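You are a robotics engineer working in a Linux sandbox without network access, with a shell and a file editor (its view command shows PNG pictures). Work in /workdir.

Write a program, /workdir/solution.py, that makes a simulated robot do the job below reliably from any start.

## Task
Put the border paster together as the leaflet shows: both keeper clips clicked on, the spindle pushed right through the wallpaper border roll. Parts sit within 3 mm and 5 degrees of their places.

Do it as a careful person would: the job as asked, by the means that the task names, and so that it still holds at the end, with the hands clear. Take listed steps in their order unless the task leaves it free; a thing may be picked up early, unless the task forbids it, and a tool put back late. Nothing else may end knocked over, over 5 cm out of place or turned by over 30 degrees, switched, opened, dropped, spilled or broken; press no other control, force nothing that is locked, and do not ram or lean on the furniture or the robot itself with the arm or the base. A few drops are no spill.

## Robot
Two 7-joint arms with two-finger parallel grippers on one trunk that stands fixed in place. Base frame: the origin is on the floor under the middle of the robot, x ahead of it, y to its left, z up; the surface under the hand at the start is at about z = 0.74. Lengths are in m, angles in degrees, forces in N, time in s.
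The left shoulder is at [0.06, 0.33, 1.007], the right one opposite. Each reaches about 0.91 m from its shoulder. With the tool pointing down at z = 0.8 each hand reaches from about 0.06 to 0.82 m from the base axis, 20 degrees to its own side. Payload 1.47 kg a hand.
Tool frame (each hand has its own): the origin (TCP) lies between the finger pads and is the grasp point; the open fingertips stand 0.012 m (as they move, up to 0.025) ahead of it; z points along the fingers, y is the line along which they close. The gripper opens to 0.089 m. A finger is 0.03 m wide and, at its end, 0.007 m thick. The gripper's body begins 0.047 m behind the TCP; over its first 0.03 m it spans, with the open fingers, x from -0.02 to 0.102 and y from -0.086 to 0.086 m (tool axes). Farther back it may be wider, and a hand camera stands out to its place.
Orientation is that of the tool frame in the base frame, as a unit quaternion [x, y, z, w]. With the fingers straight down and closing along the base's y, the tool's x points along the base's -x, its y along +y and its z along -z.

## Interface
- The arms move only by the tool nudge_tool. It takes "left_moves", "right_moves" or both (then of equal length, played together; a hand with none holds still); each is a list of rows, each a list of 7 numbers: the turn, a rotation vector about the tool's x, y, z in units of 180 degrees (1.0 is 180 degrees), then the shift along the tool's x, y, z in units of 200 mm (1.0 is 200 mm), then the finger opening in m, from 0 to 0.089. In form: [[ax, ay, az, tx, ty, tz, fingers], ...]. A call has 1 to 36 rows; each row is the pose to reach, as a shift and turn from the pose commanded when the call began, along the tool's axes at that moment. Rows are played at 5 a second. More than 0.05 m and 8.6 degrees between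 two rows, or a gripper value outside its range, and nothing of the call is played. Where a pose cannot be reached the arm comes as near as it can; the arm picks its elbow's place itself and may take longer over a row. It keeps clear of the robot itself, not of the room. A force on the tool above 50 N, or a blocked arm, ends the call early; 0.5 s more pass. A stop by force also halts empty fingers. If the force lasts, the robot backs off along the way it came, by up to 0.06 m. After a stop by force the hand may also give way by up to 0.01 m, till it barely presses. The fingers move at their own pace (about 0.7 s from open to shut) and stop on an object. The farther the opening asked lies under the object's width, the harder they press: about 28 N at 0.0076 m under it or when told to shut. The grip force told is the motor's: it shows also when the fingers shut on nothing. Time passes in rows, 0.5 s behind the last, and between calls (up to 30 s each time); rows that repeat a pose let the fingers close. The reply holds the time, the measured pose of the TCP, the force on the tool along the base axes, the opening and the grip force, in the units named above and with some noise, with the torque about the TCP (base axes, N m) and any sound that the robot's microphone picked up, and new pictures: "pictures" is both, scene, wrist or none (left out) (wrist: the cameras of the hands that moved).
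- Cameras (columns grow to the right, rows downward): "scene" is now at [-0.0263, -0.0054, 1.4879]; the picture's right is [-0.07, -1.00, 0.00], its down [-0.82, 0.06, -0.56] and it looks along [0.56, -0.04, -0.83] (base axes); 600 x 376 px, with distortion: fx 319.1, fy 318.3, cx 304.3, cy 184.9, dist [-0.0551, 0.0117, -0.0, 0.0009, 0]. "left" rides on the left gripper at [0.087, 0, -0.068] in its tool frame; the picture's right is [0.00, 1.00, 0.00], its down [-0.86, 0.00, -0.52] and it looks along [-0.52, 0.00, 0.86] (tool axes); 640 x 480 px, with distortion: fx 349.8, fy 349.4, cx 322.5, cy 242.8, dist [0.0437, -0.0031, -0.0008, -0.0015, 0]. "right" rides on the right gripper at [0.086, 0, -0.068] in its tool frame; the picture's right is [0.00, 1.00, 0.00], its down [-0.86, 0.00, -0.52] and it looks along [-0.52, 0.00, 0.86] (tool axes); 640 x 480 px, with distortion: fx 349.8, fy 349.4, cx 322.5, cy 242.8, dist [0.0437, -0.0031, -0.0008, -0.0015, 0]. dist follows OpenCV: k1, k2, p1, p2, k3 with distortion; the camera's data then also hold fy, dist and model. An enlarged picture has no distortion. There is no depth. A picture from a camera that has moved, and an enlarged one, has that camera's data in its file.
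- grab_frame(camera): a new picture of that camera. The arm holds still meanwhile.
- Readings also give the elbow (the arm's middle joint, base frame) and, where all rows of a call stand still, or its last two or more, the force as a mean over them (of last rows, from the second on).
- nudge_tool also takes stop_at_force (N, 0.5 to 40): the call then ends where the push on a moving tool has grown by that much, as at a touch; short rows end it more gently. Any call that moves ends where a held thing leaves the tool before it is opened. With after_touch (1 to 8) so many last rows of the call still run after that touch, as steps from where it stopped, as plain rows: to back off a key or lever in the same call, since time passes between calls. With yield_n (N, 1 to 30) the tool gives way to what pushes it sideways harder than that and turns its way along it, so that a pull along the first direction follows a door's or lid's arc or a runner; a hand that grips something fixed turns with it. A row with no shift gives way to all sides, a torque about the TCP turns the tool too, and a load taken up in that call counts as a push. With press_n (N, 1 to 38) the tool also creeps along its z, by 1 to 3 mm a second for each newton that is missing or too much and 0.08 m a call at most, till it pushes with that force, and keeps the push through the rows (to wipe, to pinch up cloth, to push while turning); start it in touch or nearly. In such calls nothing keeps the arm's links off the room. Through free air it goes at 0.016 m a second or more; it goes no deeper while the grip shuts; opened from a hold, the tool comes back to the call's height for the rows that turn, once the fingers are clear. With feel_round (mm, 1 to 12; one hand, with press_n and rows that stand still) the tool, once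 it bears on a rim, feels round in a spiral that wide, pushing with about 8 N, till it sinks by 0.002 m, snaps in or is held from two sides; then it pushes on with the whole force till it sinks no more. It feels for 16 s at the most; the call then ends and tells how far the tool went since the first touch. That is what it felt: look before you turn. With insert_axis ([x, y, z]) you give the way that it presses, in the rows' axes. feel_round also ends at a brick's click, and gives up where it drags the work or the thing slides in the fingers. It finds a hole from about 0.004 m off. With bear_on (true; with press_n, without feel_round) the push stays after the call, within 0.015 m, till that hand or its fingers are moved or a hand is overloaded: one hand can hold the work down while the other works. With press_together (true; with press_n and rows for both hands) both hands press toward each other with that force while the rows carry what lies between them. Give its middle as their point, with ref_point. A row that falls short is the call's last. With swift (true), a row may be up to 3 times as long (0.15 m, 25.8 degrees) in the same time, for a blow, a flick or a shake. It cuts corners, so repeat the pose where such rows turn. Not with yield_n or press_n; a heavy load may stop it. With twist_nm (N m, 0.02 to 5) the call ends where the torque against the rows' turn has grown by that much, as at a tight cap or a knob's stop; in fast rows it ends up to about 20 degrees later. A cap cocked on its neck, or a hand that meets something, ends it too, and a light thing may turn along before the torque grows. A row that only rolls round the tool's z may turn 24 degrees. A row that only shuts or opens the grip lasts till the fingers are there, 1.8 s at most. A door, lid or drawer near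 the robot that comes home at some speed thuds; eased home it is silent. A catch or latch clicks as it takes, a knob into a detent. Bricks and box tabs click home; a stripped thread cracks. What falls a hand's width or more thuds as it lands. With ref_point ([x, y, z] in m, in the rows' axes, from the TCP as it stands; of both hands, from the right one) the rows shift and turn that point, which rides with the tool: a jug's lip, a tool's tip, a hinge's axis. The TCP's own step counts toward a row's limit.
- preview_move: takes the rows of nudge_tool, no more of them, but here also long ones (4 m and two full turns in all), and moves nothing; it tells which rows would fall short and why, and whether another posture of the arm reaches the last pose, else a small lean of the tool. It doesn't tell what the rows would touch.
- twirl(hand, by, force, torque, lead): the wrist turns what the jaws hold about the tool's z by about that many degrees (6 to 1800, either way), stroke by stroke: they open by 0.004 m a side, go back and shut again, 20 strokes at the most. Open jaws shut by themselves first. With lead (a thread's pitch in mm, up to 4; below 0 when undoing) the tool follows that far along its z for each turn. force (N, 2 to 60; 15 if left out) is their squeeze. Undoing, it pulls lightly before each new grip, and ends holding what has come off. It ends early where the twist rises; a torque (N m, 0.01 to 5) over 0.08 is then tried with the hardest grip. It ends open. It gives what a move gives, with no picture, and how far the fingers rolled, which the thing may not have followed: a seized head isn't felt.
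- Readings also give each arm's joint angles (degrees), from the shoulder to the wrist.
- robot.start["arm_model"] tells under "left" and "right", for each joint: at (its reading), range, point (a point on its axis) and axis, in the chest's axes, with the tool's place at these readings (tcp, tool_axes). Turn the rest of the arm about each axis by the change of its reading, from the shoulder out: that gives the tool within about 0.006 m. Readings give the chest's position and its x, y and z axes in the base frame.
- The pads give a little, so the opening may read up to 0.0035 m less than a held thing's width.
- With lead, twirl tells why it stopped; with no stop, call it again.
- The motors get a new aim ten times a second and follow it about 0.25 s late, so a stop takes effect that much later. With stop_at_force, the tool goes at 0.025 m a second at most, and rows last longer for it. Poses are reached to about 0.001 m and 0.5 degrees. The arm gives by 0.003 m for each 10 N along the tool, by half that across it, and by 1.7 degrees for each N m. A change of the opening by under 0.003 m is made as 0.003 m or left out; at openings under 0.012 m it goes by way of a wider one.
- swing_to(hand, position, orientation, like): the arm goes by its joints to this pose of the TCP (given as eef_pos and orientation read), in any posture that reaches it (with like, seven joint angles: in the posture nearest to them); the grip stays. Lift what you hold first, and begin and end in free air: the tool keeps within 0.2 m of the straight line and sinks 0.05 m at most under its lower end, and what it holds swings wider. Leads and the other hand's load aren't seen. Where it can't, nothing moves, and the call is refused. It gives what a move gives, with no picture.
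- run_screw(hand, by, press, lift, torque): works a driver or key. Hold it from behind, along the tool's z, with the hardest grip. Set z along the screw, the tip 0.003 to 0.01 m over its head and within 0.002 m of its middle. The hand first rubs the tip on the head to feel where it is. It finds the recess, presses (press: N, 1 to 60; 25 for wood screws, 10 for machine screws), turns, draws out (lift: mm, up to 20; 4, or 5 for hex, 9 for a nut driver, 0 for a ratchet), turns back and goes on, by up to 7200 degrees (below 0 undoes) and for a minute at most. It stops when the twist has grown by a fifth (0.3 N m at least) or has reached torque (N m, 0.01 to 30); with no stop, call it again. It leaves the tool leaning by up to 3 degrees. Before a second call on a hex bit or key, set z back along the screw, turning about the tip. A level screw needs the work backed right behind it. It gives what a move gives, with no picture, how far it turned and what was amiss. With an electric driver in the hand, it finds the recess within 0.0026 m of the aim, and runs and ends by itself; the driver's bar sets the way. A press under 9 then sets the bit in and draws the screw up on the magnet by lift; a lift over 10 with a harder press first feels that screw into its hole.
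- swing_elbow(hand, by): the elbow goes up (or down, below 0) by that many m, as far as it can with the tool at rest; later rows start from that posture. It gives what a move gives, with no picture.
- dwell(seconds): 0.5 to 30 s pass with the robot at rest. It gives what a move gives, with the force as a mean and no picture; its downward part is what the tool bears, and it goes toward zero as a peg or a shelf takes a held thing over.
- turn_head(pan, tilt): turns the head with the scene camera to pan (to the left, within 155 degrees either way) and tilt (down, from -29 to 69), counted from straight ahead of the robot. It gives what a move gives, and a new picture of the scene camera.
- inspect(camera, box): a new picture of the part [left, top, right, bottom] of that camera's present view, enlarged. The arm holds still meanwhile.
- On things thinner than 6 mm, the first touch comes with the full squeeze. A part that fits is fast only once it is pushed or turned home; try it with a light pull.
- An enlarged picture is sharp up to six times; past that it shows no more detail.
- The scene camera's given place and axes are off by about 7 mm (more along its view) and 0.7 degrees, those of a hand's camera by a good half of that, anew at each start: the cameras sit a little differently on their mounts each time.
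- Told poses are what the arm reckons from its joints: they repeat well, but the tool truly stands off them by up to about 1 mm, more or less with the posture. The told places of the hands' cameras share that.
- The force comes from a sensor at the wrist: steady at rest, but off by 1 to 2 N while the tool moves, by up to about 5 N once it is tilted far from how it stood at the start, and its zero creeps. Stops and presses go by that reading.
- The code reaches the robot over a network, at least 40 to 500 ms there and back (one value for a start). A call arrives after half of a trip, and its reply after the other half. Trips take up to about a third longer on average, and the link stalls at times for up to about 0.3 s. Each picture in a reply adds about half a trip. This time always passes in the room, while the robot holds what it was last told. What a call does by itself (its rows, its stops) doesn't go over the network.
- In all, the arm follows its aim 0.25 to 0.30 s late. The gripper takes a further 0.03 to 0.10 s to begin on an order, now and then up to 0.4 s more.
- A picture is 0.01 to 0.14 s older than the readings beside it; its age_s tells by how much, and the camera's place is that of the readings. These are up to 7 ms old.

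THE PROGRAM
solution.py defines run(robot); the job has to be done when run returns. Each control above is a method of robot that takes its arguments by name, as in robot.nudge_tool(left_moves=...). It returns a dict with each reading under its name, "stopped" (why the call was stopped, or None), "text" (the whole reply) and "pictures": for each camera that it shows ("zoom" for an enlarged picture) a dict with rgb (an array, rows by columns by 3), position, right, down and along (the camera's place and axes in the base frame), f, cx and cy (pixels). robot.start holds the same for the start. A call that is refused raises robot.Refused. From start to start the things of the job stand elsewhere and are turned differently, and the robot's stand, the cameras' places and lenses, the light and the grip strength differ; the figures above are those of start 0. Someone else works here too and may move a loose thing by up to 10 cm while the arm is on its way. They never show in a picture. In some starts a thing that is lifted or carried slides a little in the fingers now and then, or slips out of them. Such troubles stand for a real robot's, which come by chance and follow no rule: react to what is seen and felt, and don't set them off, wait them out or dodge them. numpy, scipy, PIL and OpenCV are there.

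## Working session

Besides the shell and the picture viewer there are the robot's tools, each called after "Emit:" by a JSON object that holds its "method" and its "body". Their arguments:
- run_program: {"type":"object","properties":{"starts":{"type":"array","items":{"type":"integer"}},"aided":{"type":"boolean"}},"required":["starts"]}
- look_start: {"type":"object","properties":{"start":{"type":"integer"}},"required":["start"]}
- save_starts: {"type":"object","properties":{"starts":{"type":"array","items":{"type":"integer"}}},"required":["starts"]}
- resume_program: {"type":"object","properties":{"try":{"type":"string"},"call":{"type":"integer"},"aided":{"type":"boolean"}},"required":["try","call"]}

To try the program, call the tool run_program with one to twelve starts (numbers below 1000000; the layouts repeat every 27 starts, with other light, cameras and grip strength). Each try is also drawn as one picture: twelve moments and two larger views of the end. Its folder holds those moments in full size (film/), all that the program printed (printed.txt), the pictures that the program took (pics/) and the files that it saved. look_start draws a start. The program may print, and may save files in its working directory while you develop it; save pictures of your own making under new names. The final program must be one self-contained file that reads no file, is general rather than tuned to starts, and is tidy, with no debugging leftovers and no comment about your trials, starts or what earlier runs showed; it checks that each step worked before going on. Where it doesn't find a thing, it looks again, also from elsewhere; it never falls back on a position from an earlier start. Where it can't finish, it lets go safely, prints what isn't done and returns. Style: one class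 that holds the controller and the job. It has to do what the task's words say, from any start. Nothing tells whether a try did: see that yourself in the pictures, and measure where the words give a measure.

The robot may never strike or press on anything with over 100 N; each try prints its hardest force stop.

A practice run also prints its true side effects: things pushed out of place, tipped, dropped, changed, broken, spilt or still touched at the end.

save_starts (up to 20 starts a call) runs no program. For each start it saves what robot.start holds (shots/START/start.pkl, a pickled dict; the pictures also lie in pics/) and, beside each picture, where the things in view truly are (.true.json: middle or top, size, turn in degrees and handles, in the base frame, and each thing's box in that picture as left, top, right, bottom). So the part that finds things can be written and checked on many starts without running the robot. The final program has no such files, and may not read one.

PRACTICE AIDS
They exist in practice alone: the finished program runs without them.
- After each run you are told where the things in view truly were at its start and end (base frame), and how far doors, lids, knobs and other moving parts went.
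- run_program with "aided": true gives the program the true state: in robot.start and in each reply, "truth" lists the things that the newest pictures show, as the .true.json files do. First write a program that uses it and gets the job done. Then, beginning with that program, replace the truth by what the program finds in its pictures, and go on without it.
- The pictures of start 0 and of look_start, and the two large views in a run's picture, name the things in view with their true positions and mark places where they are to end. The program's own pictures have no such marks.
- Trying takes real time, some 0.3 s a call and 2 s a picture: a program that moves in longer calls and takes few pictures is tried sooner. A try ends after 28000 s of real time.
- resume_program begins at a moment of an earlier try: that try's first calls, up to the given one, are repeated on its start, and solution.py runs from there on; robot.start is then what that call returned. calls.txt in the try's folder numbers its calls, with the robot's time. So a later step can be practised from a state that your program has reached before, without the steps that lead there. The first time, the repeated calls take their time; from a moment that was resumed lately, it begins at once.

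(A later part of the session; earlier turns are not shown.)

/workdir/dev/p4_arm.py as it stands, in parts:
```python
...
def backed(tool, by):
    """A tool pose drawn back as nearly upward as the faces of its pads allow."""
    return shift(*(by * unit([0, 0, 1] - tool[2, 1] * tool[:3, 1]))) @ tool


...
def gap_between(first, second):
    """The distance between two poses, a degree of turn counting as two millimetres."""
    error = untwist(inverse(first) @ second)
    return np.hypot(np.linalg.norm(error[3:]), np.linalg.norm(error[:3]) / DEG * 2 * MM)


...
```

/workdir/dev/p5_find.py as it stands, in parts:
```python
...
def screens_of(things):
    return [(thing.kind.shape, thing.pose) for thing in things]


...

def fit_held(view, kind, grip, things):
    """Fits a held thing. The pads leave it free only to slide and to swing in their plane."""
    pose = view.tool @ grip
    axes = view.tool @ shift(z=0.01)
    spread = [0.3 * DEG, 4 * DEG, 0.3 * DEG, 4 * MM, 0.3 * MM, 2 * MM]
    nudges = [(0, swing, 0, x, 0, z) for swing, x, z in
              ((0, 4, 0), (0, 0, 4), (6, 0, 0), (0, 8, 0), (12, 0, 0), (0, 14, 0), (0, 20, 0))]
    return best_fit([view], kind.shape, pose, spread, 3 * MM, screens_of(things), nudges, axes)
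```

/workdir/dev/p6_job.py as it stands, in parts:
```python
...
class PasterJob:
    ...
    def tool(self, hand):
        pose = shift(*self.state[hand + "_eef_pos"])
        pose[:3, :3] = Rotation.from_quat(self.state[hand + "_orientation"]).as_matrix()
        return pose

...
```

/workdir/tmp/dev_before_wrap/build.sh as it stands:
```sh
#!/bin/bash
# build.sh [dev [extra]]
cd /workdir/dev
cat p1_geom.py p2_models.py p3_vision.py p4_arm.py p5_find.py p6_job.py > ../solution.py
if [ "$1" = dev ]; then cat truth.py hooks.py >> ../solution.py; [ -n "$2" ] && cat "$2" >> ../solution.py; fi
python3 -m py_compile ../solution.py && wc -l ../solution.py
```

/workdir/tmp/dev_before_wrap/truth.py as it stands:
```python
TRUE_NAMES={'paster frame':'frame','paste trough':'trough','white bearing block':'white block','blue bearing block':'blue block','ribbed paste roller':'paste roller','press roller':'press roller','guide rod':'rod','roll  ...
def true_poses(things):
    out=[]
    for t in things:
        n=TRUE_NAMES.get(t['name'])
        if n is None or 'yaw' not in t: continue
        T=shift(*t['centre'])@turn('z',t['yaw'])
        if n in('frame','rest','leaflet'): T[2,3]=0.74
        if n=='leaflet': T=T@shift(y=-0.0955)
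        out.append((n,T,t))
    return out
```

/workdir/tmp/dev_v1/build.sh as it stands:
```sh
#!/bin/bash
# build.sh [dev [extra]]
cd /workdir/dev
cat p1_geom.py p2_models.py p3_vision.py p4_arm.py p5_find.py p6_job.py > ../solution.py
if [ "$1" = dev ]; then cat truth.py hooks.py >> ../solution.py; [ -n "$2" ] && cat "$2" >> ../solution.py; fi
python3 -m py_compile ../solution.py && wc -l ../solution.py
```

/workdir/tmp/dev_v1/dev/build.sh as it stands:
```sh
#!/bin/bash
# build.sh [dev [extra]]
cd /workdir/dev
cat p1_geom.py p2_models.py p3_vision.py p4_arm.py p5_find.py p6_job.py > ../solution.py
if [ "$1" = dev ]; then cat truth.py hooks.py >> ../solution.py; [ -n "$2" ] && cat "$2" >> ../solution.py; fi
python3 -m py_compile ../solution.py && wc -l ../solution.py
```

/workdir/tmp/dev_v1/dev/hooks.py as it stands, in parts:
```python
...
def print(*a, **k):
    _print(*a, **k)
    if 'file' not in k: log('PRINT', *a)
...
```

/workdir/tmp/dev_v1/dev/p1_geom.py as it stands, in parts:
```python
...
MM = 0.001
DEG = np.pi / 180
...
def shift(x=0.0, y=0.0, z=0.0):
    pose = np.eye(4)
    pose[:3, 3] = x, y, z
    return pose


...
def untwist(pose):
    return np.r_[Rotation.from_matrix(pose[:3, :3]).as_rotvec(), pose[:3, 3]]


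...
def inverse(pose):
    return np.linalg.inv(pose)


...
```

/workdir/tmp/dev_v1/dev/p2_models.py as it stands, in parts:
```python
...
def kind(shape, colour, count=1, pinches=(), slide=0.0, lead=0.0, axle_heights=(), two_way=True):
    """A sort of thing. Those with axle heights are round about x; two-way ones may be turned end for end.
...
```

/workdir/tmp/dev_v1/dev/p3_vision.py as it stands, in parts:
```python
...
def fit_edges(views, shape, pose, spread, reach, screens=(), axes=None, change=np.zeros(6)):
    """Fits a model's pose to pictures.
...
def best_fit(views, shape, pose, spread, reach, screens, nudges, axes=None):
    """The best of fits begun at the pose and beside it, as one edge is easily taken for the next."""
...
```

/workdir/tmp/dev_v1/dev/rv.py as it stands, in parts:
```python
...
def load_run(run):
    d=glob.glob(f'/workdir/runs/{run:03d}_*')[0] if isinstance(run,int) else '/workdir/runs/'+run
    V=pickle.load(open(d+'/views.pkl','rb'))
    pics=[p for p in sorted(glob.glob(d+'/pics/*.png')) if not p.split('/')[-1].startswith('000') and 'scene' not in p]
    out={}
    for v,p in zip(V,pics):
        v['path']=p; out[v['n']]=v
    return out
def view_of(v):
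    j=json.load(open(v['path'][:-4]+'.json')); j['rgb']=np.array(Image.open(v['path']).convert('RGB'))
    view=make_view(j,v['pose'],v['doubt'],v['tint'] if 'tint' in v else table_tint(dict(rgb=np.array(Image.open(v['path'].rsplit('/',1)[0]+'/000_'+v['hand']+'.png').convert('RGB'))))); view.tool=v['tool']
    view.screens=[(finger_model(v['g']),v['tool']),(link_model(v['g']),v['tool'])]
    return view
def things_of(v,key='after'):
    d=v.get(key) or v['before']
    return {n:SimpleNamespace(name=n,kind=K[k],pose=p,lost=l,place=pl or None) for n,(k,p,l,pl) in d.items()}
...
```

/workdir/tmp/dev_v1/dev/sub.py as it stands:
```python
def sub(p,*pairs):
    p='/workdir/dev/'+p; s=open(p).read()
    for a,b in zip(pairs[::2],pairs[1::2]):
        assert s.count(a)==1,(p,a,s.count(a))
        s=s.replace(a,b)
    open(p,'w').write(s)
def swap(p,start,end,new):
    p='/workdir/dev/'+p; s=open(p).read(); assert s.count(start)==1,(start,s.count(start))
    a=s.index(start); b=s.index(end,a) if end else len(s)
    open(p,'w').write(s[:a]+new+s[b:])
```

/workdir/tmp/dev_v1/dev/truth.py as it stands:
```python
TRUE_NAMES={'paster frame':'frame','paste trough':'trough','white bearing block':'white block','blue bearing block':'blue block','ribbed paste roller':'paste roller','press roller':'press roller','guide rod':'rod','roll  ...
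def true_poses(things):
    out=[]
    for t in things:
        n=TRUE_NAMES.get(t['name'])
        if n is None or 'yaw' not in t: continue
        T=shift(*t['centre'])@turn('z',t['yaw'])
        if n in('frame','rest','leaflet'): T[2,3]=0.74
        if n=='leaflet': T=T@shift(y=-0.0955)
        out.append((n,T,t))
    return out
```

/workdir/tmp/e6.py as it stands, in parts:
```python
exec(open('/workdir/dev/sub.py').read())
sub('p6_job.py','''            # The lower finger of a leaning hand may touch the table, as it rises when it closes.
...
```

```bash
cd /workdir; dev/build.sh >/dev/null; cat > tmp/held.py <<'E'
import sys
exec(open('/workdir/dev/rv.py').read())
def fit_new(view, kind, grip, things):
    pose = view.tool @ grip
    axes = view.tool @ shift(z=0.01)
    spread = [0.3 * DEG, 4 * DEG, 0.3 * DEG, 4 * MM, 0.3 * MM, 2 * MM]
    nudges = [(0, swing, 0, x, 0, z) for swing, x, z in
              ((0, 4, 0), (0, 0, 4), (6, 0, 0), (0, 8, 0), (12, 0, 0), (0, 14, 0), (0, 20, 0), (0,-5,8))]
    return best_fit([view], kind.shape, pose, spread, 3 * MM, screens_of(things), nudges, axes)
def e6(A,B):
    e=untwist(inverse(A)@B); return np.r_[e[3:]/MM,e[:3]/DEG].round(1)
n=0
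for run in sys.argv[1:]:
    try: V=load_run(run)
    except Exception as e: continue
    for k,v in V.items():
        if not v.get('held') or v['held'][0]=='frame': continue
        name,grip=v['held']; T=things_of(v,'before'); kind=T[name].kind
        others=[t for nn,t in T.items() if nn!=name and not t.lost]
        view=view_of(v)
        a=fit_held(view,kind,grip,others); b=fit_new(view,kind,grip,others); n+=1
        if gap_between(a.pose,b.pose)>1*MM:
            print(run,k,name,f'{a.share:.2f}/{a.count} -> {b.share:.2f}/{b.count}', e6(view.tool,a.pose@inverse(grip))[[0,2,4]], e6(view.tool,b.pose@inverse(grip))[[0,2,4]],flush=True)
print(n)
E
time (python3 tmp/held.py $(ls runs | grep -E '^(039|033)_') > tmp/h1.txt & python3 tmp/held.py $(ls runs | grep -E '^(032|031|026)_') > tmp/h2.txt; wait); cat tmp/h1.txt tmp/h2.txt
```

```text
039_start1022 286 rod 0.92/190 -> 0.94/191 [ 0.3 -0.8 -0.3] [ 1.4 -1.  -0.4]
556
031_start78 70 trough 0.78/270 -> 0.81/268 [-0.4  3.3 -2.7] [-3.5  2.1 -0.9]
710
real	6m20.583s
user	10m45.580s
sys	0m2.777s
```

```bash
cd /workdir; cat > tmp/held2.py <<'E'
exec(open('/workdir/dev/rv.py').read())
def e6(A,B):
    e=untwist(inverse(A)@B); return np.r_[e[3:]/MM,e[:3]/DEG].round(1)
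V=load_run('039_start1032')
g0=V[337]['held'][1]
for k in (337,341,343,369):
    v=V[k]; name,grip=v['held']; T=things_of(v,'before'); kind=T[name].kind
    if k<350: grip=g0
    others=[t for nn,t in T.items() if nn!=name and not t.lost]; view=view_of(v)
    res=[]
    for x in range(-16,17,4):
        for z in range(-4,21,4):
            f=fit_edges([view],kind.shape,view.tool@shift(x*MM,0,z*MM)@grip,[0.3*DEG,4*DEG,0.3*DEG,4*MM,.3*MM,2*MM],3*MM,screens_of(others),view.tool@shift(z=0.01))
            res.append((round(f.share,2),f.count,e6(view.tool,f.pose@inverse(grip))[[0,2,4]].tolist()))
    print(k,'g',v['g'],'gravity in tool',-view.tool[2,:3].round(2),sorted(res,reverse=True)[:3])
E
python3 tmp/held2.py
```

```text
337 g 0.0532 gravity in tool [-0.5  -0.    0.86] [(np.float64(0.87), 183, [0.4, -1.8, -0.6]), (np.float64(0.86), 185, [-0.1, -0.7, -0.2]), (np.float64(0.86), 183, [0.5, -2.0, -0.7])]
341 g 0.0528 gravity in tool [-0.5  -0.    0.87] [(np.float64(0.96), 198, [-5.2, 7.7, -0.3]), (np.float64(0.96), 198, [-5.2, 7.6, -0.3]), (np.float64(0.95), 194, [-5.0, 7.2, -0.3])]
343 g 0.0528 gravity in tool [-0.52 -0.01  0.86] [(np.float64(0.89), 200, [-4.5, 8.4, -4.0]), (np.float64(0.72), 207, [-5.7, 10.7, -3.4]), (np.float64(0.72), 205, [-5.5, 10.4, -3.5])]
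369 g 0.0528 gravity in tool [-0.5  -0.    0.87] [(np.float64(0.92), 182, [0.2, -1.5, 0.2]), (np.float64(0.91), 182, [0.5, -2.1, -0.1]), (np.float64(0.89), 182, [0.6, -2.2, -0.2])]
```

```bash
cd /workdir; python3 - <<'E'
s=open('tmp/held.py').read()
a=s.index('def fit_new'); b=s.index('def e6')
s=s[:a]+'''def fit_new(view, kind, grip, things, best):
    axes = view.tool @ shift(z=0.01)
    spread = [0.3 * DEG, 4 * DEG, 0.3 * DEG, 4 * MM, 0.3 * MM, 2 * MM]
    for sunk in (5 * MM, 10 * MM):
        if best.share < 0.8:
            fit = fit_edges([view], kind.shape, backed(view.tool, -sunk) @ grip, spread, 3 * MM, screens_of(things), axes)
            if fit.share > best.share + 0.1 and fit.count > 0.7 * best.count:
                best = fit
    return best
'''+s[b:]
s=s.replace('b=fit_new(view,kind,grip,others)','b=fit_new(view,kind,grip,others,a)')
open('tmp/held.py','w').write(s)
E
(timeout 560 python3 tmp/held.py $(ls runs | grep -E '^(039|033|025|030)_') > tmp/h1.txt & timeout 560 python3 tmp/held.py $(ls runs | grep -E '^(032|031|026|024)_') > tmp/h2.txt; wait); cat tmp/h1.txt tmp/h2.txt
```

```text
025_start164 50 trough 0.42/381 -> 0.69/369 [ 3.2  1.  -1.9] [ 1.1 10.3 -1.1]
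025_start164 54 trough 0.28/381 -> 0.45/369 [ 2.   0.7 -4.1] [-1.4  6.3  0.3]
039_start1032 341 roll 0.54/189 -> 0.95/194 [ 4.1 -0.1 -0.7] [-5.   7.2 -0.4]
039_start1032 343 roll 0.46/193 -> 0.70/215 [ 0.6  0.2 -1.3] [-4.4 10.2 -3.4]
039_start1032 349 roll 0.19/197 -> 0.72/231 [ 0.1  0.2 -0.6] [-4.4 10.6 -6.6]
941
031_start78 70 trough 0.78/270 -> 0.89/274 [-0.4  3.3 -2.7] [-0.8  4.1 -1.8]
031_start78 316 wiper 0.58/255 -> 0.69/271 [ 0.3 -0.1 -0.6] [ 0.1  4.6 -1.4]
032_start159 113 paste roller 0.68/216 -> 0.87/212 [-0.3  0.9 -0.8] [-1.4  4.3 -0.1]
916
```

```bash
cd /workdir; grep -B3 -A6 "#316 held" runs/031_start78/log.txt | cut -c1-170; echo; grep -B3 -A5 "#113 held" runs/032_start159/log.txt | cut -c1-170; echo; grep -B3 -A7 "#50 held" runs/025_start164/log.txt | cut -c1-170;  echo; grep -B2 -A5 "#70 held" runs/031_start78/log.txt | cut -c1-170
```

```text
[611]   #312 held 0.52/277 slid [0.2, 0.2, 0.8] off [-0.5, -0.6, 30.9, 0.1, 0.7, -0.1] lag [-0.1, -1.0, -0.7]
[616]    #314 feel 6 stop short 9.5 [-1.1, -1.1, -0.4]
[622]    #315 ROUND ['uch: [-0.0005, -0.0002, -0.0077]'] : it sank and bears again, or is held from two sid
[622]   #316 held 0.58/255 slid [0.2, -0.1, -0.6] off [0.5, -0.4, 0.6, -0.6, -0.9, 0.0] lag [0.0, 0.0, 0.0]
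[626]   #320 fitted 0.93/339 [0.1, 0.4, 0.5, -1.1, -0.4, -0.0] true 
[626] STEP rod #320
[643]   took left cost 6.6 tilt 23 gaps 7/8 g 13.3 F 28.5 q [13, 78, 0, 33, 13, 49, -83]
[645]   at lift #328 held 0.90/157 slid [0.1, 0.0, -1.8]
[651]   #333 held 0.95/158 slid [0.0, 0.2, -1.7] frame [1.5, 0.6, 0.3, -0.0, -0.0, 0.3] off [-0.7, -1.0, 59.4, -0.0, -1.7, -0.2] lag [0.3, -0.4, -0.3]
[654]   #335 held 0.98/156 slid [0.4, 0.1, -0.9] off [-0.4, -0.2, 27.5, -0.1, -0.8, -0.3] lag [-0.1, -0.3, -0.7]

[220]   took left cost 1.2 tilt 15 gaps 24/8 g 44.0 F 28.3 q [0, 28, 0, 110, 19, 49, -123]
[222]   at lift #107 held 0.82/218 slid [-1.9, -0.7, -0.3]
[226]   #111 held 0.91/218 slid [-1.6, -0.5, -1.0] off [1.8, -0.2, 84.4, 0.1, -1.3, 0.1] lag [0.2, -0.2, -0.2]
[230]   #113 held 0.68/216 slid [-0.4, 0.9, -0.8] off [0.9, 0.3, 25.9, 0.2, -0.9, 0.1] lag [0.5, 0.4, 0.8]
[234]    #115 feel 6 stop short 5.3 [-1.1, -1.4, 1.1]
[234]   #116 held 0.81/213 slid [0.0, 0.8, 0.2] off [-0.7, -0.4, 3.0, -0.0, 0.3, 0.0] lag [0.3, -0.3, -0.1]
[240]   #120 fitted 0.88/278 [-0.6, -0.7, -0.4, 0.0, -0.0, -0.1] true 
[240] STEP blue block 1 #120
[258]   took right cost 1.3 tilt 15 gaps 24/8 g 18.7 F 27.8 q [41, 29, 0, 115, -9, 21, 20]

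[79] STEP trough #38
[122]   took right cost 0.0 tilt 0 gaps 24/8 g 56.2 F 23.2 q [8, 11, 0, 139, 0, 30, 102]
[125]   at lift #45 held 0.82/387 slid [-0.2, 0.3, -0.1]
[132]   #50 held 0.42/381 slid [2.9, 0.9, -1.9] off [-2.5, -0.4, 106.3, 0.1, -1.9, -0.4] lag [-0.3, -0.6, -0.6]
[132] PRINT Setback: the trough has slid in the fingers.
[145]    #55 feel 4 stop short 21.8 [0.2, 0.2, -0.3]
[149] SEARCH frame #58
[152] SEARCH trough #61
[167]   #68 TUMBLED trough [0.478, -0.266, 0.756] yaw 86 tilt 0 slope 0.00 0.84/1277 true [] 6s
[167] STEP trough #68
[189]   took right cost 0.0 tilt 0 gaps 24/8 g 56.2 F 23.1 q [9, 12, 0, 139, 0, 30, 102]

[181]   took right cost 2.4 tilt 15 gaps 24/8 g 56.0 F 27.9 q [11, 27, 0, 119, -10, 19, 21]
[183]   at lift #65 held 0.96/270 slid [-0.4, 0.7, 0.2]
[189]   #70 held 0.78/270 slid [-0.9, 3.3, -2.7] frame [-1.4, 0.0, -1.0, 0.1, -0.1, -0.2] off [-0.0, -0.6, 104.0, 0.1, -3.0, 0.3] lag [-0.8, 0.6, -0.3]
[194]   #72 held 0.81/274 slid [-0.2, 0.3, 0.4] frame [-0.0, -0.6, 0.8, -0.1, 0.0, -0.0] off [0.9, -0.8, 18.7, -0.0, 0.3, -0.1] lag [-0.8, 0.3, -0.1]
[198]   #75 held 0.82/274 slid [-0.0, 0.0, 0.1] off [-0.4, -0.4, 0.2, 0.0, 0.2, -0.1] lag [-0.2, 0.1, 1.8]
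[202]   #79 fitted 0.90/354 [-0.4, -0.2, 0.3, -0.1, 0.5, -0.0] true 
[202] STEP white block 2 #79
[217]   took right cost 0.7 tilt 0 gaps 24/8 g 18.9 F 27.8 q [19, 23, 0, 122, 0, 35, -19]
```

```bash
cd /workdir; python3 - <<'E'
exec(open('/workdir/dev/sub.py').read())
s=open('dev/p5_find.py').read()
a=s.index('def fit_held')
s=s[:a]+'''def fit_held(view, kind, grip, things):
    """Fits a held thing. The pads leave it free only to slide and to swing in their plane."""
    axes, screens = view.tool @ shift(z=0.01), screens_of(things)
    spread = [0.3 * DEG, 4 * DEG, 0.3 * DEG, 4 * MM, 0.3 * MM, 2 * MM]
    nudges = [(0, swing, 0, x, 0, z) for swing, x, z in
              ((0, 4, 0), (0, 0, 4), (6, 0, 0), (0, 8, 0), (12, 0, 0), (0, 14, 0), (0, 20, 0))]
    best = best_fit([view], kind.shape, view.tool @ grip, spread, 3 * MM, screens, nudges, axes)
    # A poor fit may mean that the thing has sunk in the fingers under its weight.
    for sunk in (5 * MM, 10 * MM):
        if best.share < 0.8:
            fit = fit_edges([view], kind.shape, backed(view.tool, -sunk) @ grip, spread, 3 * MM, screens, axes)
            if fit.share > best.share + 0.15 and fit.count > 0.7 * best.count:
                best = fit
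    return best
'''
open('dev/p5_find.py','w').write(s)
E
dev/build.sh; awk 'length>120' solution.py | wc -l; python3 - <<'E'
exec(open('/workdir/dev/rv.py').read())
V=load_run('039_start1032')
for k in (337,341):
    v=V[k]; name,grip=v['held']; T=things_of(v,'before'); view=view_of(v)
    f=fit_held(view,T[name].kind,grip,[t for nn,t in T.items() if nn!=name and not t.lost]); print(k,round(f.share,2),(untwist(inverse(view.tool)@f.pose@inverse(grip))[3:]/MM).round(1))
E
cp solution.py dev/final_v3.py; md5sum solution.py
```

```text
2246 ../solution.py
0
337 0.86 [-0.1 -0.  -0.7]
341 0.95 [-5.   0.1  7.2]
7e686794bca8fd3d355d0be1b3fbbe99  solution.py
```

Emit:
{"method": "run_program", "body": {"starts": [245,246,250,253,257,260]}}

```text
start 245: the program ran to its end; ended at 676 s after 360 calls; force stops 0; side effects: none; picture: runs/040_start245/film.png
truly, at the start (base frame, m): paster frame middle [0.417, -0.071, 0.791], turned -90.0 degrees; paste trough middle [0.477, -0.268, 0.756], turned -94.0 degrees; white bearing block middle [0.391, -0.199, 0.752], turned -32.0 degrees; blue bearing block middle [0.369, 0.059, 0.757], turned -81.0 degrees; white bearing block middle [0.25, 0.072, 0.752], turned 175.0 degrees; blue bearing block middle [0.345, -0.511, 0.757], turned 16.0 degrees; ribbed paste roller middle [0.272, 0.249, 0.772], turned -107.0 degrees; press roller middle [0.339, 0.228, 0.772], turned -107.0 degrees; guide rod middle [0.551, 0.133, 0.747], turned 84.0 degrees; roll spindle middle [0.452, 0.186, 0.772], turned -107.0 degrees; wiper bar middle [0.386, -0.385, 0.75], turned -2.0 degrees; wallpaper border roll middle [0.504, -0.489, 0.766], turned -58.0 degrees; keeper clip middle [0.272, -0.211, 0.746], turned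 172.0 degrees; keeper clip middle [0.32, -0.339, 0.746], turned 99.0 degrees; roller rest middle [0.363, 0.221, 0.758], turned -107.0 degrees; leaflet middle [0.73, 0.019, 0.873], turned -101.0 degrees
truly, at the end (base frame, m): paster frame middle [0.416, -0.071, 0.791], turned -90.0 degrees; paste trough middle [0.382, -0.071, 0.764], turned 90.0 degrees; white bearing block middle [0.382, -0.149, 0.788], turned 90.0 degrees; blue bearing block middle [0.382, -0.149, 0.817], turned 90.0 degrees; white bearing block middle [0.381, 0.007, 0.788], turned 90.0 degrees; blue bearing block middle [0.381, 0.007, 0.817], turned -90.0 degrees; ribbed paste roller middle [0.381, -0.071, 0.792], turned 90.0 degrees; press roller middle [0.382, -0.072, 0.826], turned 90.0 degrees; guide rod middle [0.433, -0.07, 0.8], turned -90.0 degrees; roll spindle middle [0.484, -0.077, 0.784], turned -90.0 degrees; wiper bar middle [0.333, -0.071, 0.796], turned -90.0 degrees; wallpaper border roll middle [0.485, -0.07, 0.785], turned -89.0 degrees; keeper clip middle [0.382, -0.149, 0.84], turned -90.0 degrees; keeper clip middle [0.381, 0.007, 0.84], turned 90.0 degrees; yellow tester pot middle [0.395, -0.61, 0.755], turned -60.0 degrees; white work shorts middle [0.466, 0.728, 0.773], its own corners (two of the hem, then the upper outer ends) [[0.418, 0.738, 0.741], [0.424, 0.621, 0.741], [0.533, 0.606, 0.745], [0.558, 0.755, 0.743]], the middle of its top edge [0.487, 0.651, 0.741], 18% lying open
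truly, parts that move: green mailer left inner wall turns from 90 (shut) to 0 (open) degrees: -0 at the start, -0 to -0 on the way, -0 at the end
The paster is put together.

start 246: the program ran to its end; ended at 628 s after 342 calls; force stops 0; side effects: none; picture: runs/040_start246/film.png
truly, at the start (base frame, m): paster frame middle [0.448, -0.015, 0.791], turned 179.0 degrees; paste trough middle [0.464, -0.231, 0.756], turned -72.0 degrees; white bearing block middle [0.273, 0.062, 0.752], turned -157.0 degrees; blue bearing block middle [0.332, 0.127, 0.757], turned -68.0 degrees; white bearing block middle [0.347, -0.208, 0.752], turned -177.0 degrees; blue bearing block middle [0.674, -0.262, 0.757], turned -64.0 degrees; ribbed paste roller middle [0.289, 0.287, 0.772], turned -100.0 degrees; press roller middle [0.358, 0.275, 0.772], turned -100.0 degrees; guide rod middle [0.451, 0.257, 0.753], turned 120.0 degrees; roll spindle middle [0.475, 0.247, 0.772], turned -100.0 degrees; wiper bar middle [0.539, -0.275, 0.75], turned -92.0 degrees; wallpaper border roll middle [0.32, -0.457, 0.766], turned 36.0 degrees; keeper clip middle [0.259, -0.204, 0.746], turned -87.0 degrees; keeper clip middle [0.266, -0.351, 0.746], turned 18.0 degrees; roller rest middle [0.383, 0.271, 0.758], turned -100.0 degrees; leaflet middle [0.701, 0.092, 0.873], turned -85.0 degrees
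truly, at the end (base frame, m): paster frame middle [0.448, -0.016, 0.791], turned 179.0 degrees; paste trough middle [0.449, 0.02, 0.764], turned -1.0 degrees; white bearing block middle [0.526, 0.019, 0.788], turned 0.0 degrees; blue bearing block middle [0.37, 0.021, 0.817], turned -1.0 degrees; white bearing block middle [0.37, 0.021, 0.788], turned -1.0 degrees; blue bearing block middle [0.526, 0.019, 0.817], turned 0.0 degrees; ribbed paste roller middle [0.447, 0.02, 0.792], turned 0.0 degrees; press roller middle [0.448, 0.02, 0.826], turned -1.0 degrees; guide rod middle [0.447, -0.032, 0.8], turned 179.0 degrees; roll spindle middle [0.44, -0.083, 0.784], turned 179.0 degrees; wiper bar middle [0.448, 0.068, 0.796], turned -1.0 degrees; wallpaper border roll middle [0.448, -0.084, 0.785], turned 179.0 degrees; keeper clip middle [0.526, 0.018, 0.84], turned -1.0 degrees; keeper clip middle [0.37, 0.02, 0.84], turned 179.0 degrees; yellow tester pot middle [0.395, -0.56, 0.755], turned -60.0 degrees; green mailer left inner wall middle [0.336, -0.676, 0.741], turned to -0.0 degrees (shut 90.0, open 0.0)
truly, parts that move: green mailer left inner wall turns from 90 (shut) to 0 (open) degrees: -0 at the start, -0 to -0 on the way, -0 at the end
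The paster is put together.

start 250: the program ran to its end; ended at 817 s after 410 calls; force stops 0; side effects: none; picture: runs/040_start250/film.png
truly, at the start (base frame, m): paster frame middle [0.525, 0.13, 0.791], turned -90.0 degrees; paste trough middle [0.483, -0.063, 0.756], turned -97.0 degrees; white bearing block middle [0.411, -0.065, 0.752], turned 163.0 degrees; blue bearing block middle [0.342, -0.229, 0.757], turned 81.0 degrees; white bearing block middle [0.395, -0.144, 0.752], turned 96.0 degrees; blue bearing block middle [0.349, 0.027, 0.757], turned 146.0 degrees; ribbed paste roller middle [0.357, 0.272, 0.762], turned 103.0 degrees; press roller middle [0.504, 0.354, 0.772], turned -82.0 degrees; guide rod middle [0.651, 0.333, 0.747], turned -63.0 degrees; roll spindle middle [0.624, 0.363, 0.772], turned -82.0 degrees; wiper bar middle [0.608, -0.064, 0.75], turned -79.0 degrees; wallpaper border roll middle [0.616, -0.225, 0.766], turned -20.0 degrees; keeper clip middle [0.482, -0.205, 0.746], turned -77.0 degrees; keeper clip middle [0.357, -0.35, 0.746], turned -44.0 degrees; roller rest middle [0.528, 0.357, 0.758], turned -82.0 degrees; yellow tester pot middle [0.495, -0.41, 0.755], turned -60.0 degrees
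truly, at the end (base frame, m): paster frame middle [0.525, 0.13, 0.791], turned -90.0 degrees; paste trough middle [0.49, 0.13, 0.764], turned 90.0 degrees; blue bearing block middle [0.49, 0.052, 0.817], turned -90.0 degrees; ribbed paste roller middle [0.49, 0.131, 0.792], turned -90.0 degrees; press roller middle [0.49, 0.13, 0.826], turned 90.0 degrees; guide rod middle [0.541, 0.129, 0.8], turned 90.0 degrees; roll spindle middle [0.593, 0.123, 0.784], turned -90.0 degrees; wiper bar middle [0.442, 0.13, 0.796], turned 90.0 degrees; wallpaper border roll middle [0.593, 0.129, 0.785], turned -90.0 degrees; keeper clip middle [0.49, 0.208, 0.84], turned -90.0 degrees; keeper clip middle [0.49, 0.052, 0.84], turned -90.0 degrees; green mailer left front ear middle [0.365, -0.595, 0.741], turned to -0.0 degrees (shut 90.0, open 0.0); green mailer left outer wall middle [0.436, -0.585, 0.741], turned to -0.0 degrees (shut 90.0, open 0.0); green mailer left wall top middle [0.436, -0.555, 0.741], turned to -0.0 degrees (shut 90.0, open 0.0); green mailer front wall middle [0.363, -0.7, 0.741], turned to 0.0 degrees (shut 90.0, open 0.0); green mailer left inner wall middle [0.436, -0.526, 0.741], turned to -0.0 degrees (shut 90.0, open 0.0)
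truly, parts that move: green mailer left front ear turns from 90 (shut) to 0 (open) degrees: -0 at the start, -0 to -0 on the way, -0 at the end; green mailer left outer wall turns from 90 (shut) to 0 (open) degrees: -0 at the start, -0 to -0 on the way, -0 at the end; green mailer left inner wall turns from 90 (shut) to 0 (open) degrees: -0 at the start, -0 to -0 on the way, -0 at the end; green mailer left wall top turns from 90 (shut) to 0 (open) degrees: -0 at the start, -0 to -0 on the way, -0 at the end; green mailer front wall turns from 90 (shut) to 0 (open) degrees: 0 at the start, 0 to 0 on the way, 0 at the end
Setback: the trough has slid in the fingers.
Setback: the clip 1 slipped out of the fingers.
The paster is put together.

start 253: the program ran to its end; ended at 808 s after 396 calls; force stops 0; side effects: none; picture: runs/040_start253/film.png
truly, at the start (base frame, m): paster frame middle [0.478, -0.019, 0.791], turned 0.0 degrees; paste trough middle [0.47, -0.219, 0.756], turned -87.0 degrees; white bearing block middle [0.319, 0.097, 0.752], turned 41.0 degrees; blue bearing block middle [0.603, 0.083, 0.757], turned 19.0 degrees; white bearing block middle [0.345, -0.185, 0.752], turned 145.0 degrees; blue bearing block middle [0.33, -0.299, 0.757], turned 4.0 degrees; ribbed paste roller middle [0.356, 0.248, 0.772], turned -92.0 degrees; press roller middle [0.426, 0.246, 0.772], turned -92.0 degrees; guide rod middle [0.556, 0.224, 0.75], turned 35.0 degrees; roll spindle middle [0.545, 0.235, 0.772], turned -92.0 degrees; wiper bar middle [0.655, -0.297, 0.75], turned -157.0 degrees; wallpaper border roll middle [0.447, -0.457, 0.766], turned 15.0 degrees; keeper clip middle [0.391, -0.279, 0.746], turned -33.0 degrees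; keeper clip middle [0.349, -0.41, 0.746], turned 37.0 degrees; roller rest middle [0.451, 0.245, 0.758], turned -92.0 degrees; leaflet middle [0.791, 0.012, 0.873], turned -99.0 degrees
truly, at the end (base frame, m): paster frame middle [0.465, -0.047, 0.791], turned 27.0 degrees; paste trough middle [0.481, -0.079, 0.764], turned -153.0 degrees; white bearing block middle [0.412, -0.114, 0.788], turned 27.0 degrees; blue bearing block middle [0.55, -0.043, 0.817], turned 27.0 degrees; white bearing block middle [0.55, -0.043, 0.788], turned 27.0 degrees; blue bearing block middle [0.411, -0.114, 0.817], turned 27.0 degrees; ribbed paste roller middle [0.48, -0.079, 0.792], turned -153.0 degrees; press roller middle [0.48, -0.079, 0.826], turned -153.0 degrees; guide rod middle [0.457, -0.034, 0.8], turned 27.0 degrees; roll spindle middle [0.439, 0.016, 0.784], turned 27.0 degrees; wiper bar middle [0.502, -0.122, 0.796], turned -153.0 degrees; wallpaper border roll middle [0.434, 0.014, 0.785], turned 28.0 degrees; keeper clip middle [0.412, -0.114, 0.84], turned -153.0 degrees; keeper clip middle [0.55, -0.043, 0.84], turned -153.0 degrees; yellow tester pot middle [0.445, -0.56, 0.755], turned -60.0 degrees; green mailer left inner wall middle [0.386, -0.676, 0.741], turned to -0.0 degrees (shut 90.0, open 0.0)
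truly, parts that move: green mailer left inner wall turns from 90 (shut) to 0 (open) degrees: -0 at the start, -0 to -0 on the way, -0 at the end
Setback: the blue block 2 slipped out of the fingers.
The paster is put together.

start 257: the program ran to its end; ended at 740 s after 389 calls; force stops 0; side effects: none; picture: runs/040_start257/film.png
truly, at the start (base frame, m): paster frame middle [0.425, 0.081, 0.791], turned 96.0 degrees; paste trough middle [0.384, -0.104, 0.756], turned -104.0 degrees; white bearing block middle [0.259, -0.077, 0.752], turned -117.0 degrees; blue bearing block middle [0.426, -0.236, 0.757], turned 179.0 degrees; white bearing block middle [0.252, 0.039, 0.752], turned 48.0 degrees; blue bearing block middle [0.318, -0.363, 0.757], turned 137.0 degrees; ribbed paste roller middle [0.35, 0.338, 0.772], turned -78.0 degrees; press roller middle [0.418, 0.353, 0.772], turned -78.0 degrees; guide rod middle [0.508, 0.423, 0.753], turned -168.0 degrees; roll spindle middle [0.537, 0.372, 0.772], turned -78.0 degrees; wiper bar middle [0.49, -0.192, 0.75], turned 78.0 degrees; wallpaper border roll middle [0.476, -0.361, 0.766], turned 138.0 degrees; keeper clip middle [0.288, -0.206, 0.746], turned -57.0 degrees; keeper clip middle [0.313, -0.28, 0.746], turned -58.0 degrees; roller rest middle [0.443, 0.359, 0.758], turned -78.0 degrees; leaflet middle [0.728, -0.007, 0.873], turned -89.0 degrees
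truly, at the end (base frame, m): paster frame middle [0.438, 0.072, 0.791], turned 109.0 degrees; paste trough middle [0.472, 0.083, 0.764], turned -71.0 degrees; white bearing block middle [0.447, 0.157, 0.788], turned -71.0 degrees; blue bearing block middle [0.496, 0.009, 0.817], turned 109.0 degrees; white bearing block middle [0.496, 0.009, 0.788], turned 109.0 degrees; blue bearing block middle [0.446, 0.157, 0.817], turned -71.0 degrees; ribbed paste roller middle [0.471, 0.082, 0.792], turned -71.0 degrees; press roller middle [0.471, 0.082, 0.826], turned -71.0 degrees; guide rod middle [0.423, 0.067, 0.8], turned -71.0 degrees; roll spindle middle [0.371, 0.056, 0.784], turned 109.0 degrees; wiper bar middle [0.517, 0.097, 0.796], turned 109.0 degrees; wallpaper border roll middle [0.372, 0.051, 0.785], turned 109.0 degrees; keeper clip middle [0.446, 0.157, 0.84], turned 109.0 degrees; keeper clip middle [0.496, 0.009, 0.84], turned -71.0 degrees; green mailer left wall top middle [0.336, -0.605, 0.741], turned to -0.0 degrees (shut 90.0, open 0.0); green mailer left inner wall middle [0.336, -0.576, 0.741], turned to -0.0 degrees (shut 90.0, open 0.0)
truly, parts that move: green mailer left wall top turns from 90 (shut) to 0 (open) degrees: -0 at the start, -0 to -0 on the way, -0 at the end; green mailer left inner wall turns from 90 (shut) to 0 (open) degrees: -0 at the start, -0 to -0 on the way, -0 at the end
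Setback: the roll slipped out of the fingers.
The paster is put together.

start 260: the program ran to its end; ended at 1053 s after 428 calls; force stops 0; side effects: none; picture: runs/040_start260/film.png
truly, at the start (base frame, m): paster frame middle [0.506, -0.004, 0.791], turned -92.0 degrees; paste trough middle [0.351, -0.379, 0.756], turned 79.0 degrees; white bearing block middle [0.472, -0.254, 0.752], turned -118.0 degrees; blue bearing block middle [0.487, -0.414, 0.757], turned 116.0 degrees; white bearing block middle [0.486, -0.173, 0.752], turned 64.0 degrees; blue bearing block middle [0.639, -0.353, 0.757], turned 144.0 degrees; ribbed paste roller middle [0.351, 0.208, 0.762], turned -81.0 degrees; press roller middle [0.513, 0.295, 0.772], turned -90.0 degrees; guide rod middle [0.569, 0.324, 0.752], turned -172.0 degrees; roll spindle middle [0.633, 0.289, 0.772], turned -90.0 degrees; wiper bar middle [0.632, -0.21, 0.75], turned -80.0 degrees; wallpaper border roll middle [0.525, -0.335, 0.766], turned 0.0 degrees; keeper clip middle [0.407, -0.245, 0.746], turned -87.0 degrees; keeper clip middle [0.429, -0.42, 0.746], turned -36.0 degrees; roller rest middle [0.538, 0.295, 0.758], turned -90.0 degrees
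truly, at the end (base frame, m): paster frame middle [0.492, 0.005, 0.791], turned -79.0 degrees; paste trough middle [0.458, -0.001, 0.764], turned -79.0 degrees; white bearing block middle [0.443, 0.075, 0.788], turned 101.0 degrees; blue bearing block middle [0.443, 0.075, 0.817], turned -79.0 degrees; white bearing block middle [0.473, -0.078, 0.788], turned -79.0 degrees; blue bearing block middle [0.473, -0.078, 0.817], turned -79.0 degrees; ribbed paste roller middle [0.458, -0.002, 0.792], turned 101.0 degrees; press roller middle [0.458, -0.001, 0.826], turned 101.0 degrees; guide rod middle [0.507, 0.009, 0.8], turned 101.0 degrees; roll spindle middle [0.56, 0.012, 0.784], turned -79.0 degrees; wiper bar middle [0.411, -0.01, 0.796], turned -79.0 degrees; wallpaper border roll middle [0.56, 0.017, 0.785], turned 101.0 degrees; keeper clip middle [0.443, 0.075, 0.84], turned 101.0 degrees; keeper clip middle [0.473, -0.078, 0.84], turned 101.0 degrees; green mailer left inner wall middle [0.436, -0.626, 0.741], turned to -0.0 degrees (shut 90.0, open 0.0); green mailer left wall top middle [0.436, -0.655, 0.741], turned to -0.0 degrees (shut 90.0, open 0.0)
truly, parts that move: green mailer left inner wall turns from 90 (shut) to 0 (open) degrees: -0 at the start, -0 to -0 on the way, -0 at the end; green mailer left wall top turns from 90 (shut) to 0 (open) degrees: -0 at the start, -0 to -0 on the way, -0 at the end
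Setback: the wiper slipped out of the fingers.
Setback: found no way to take the wiper.
The paster is put together.
```

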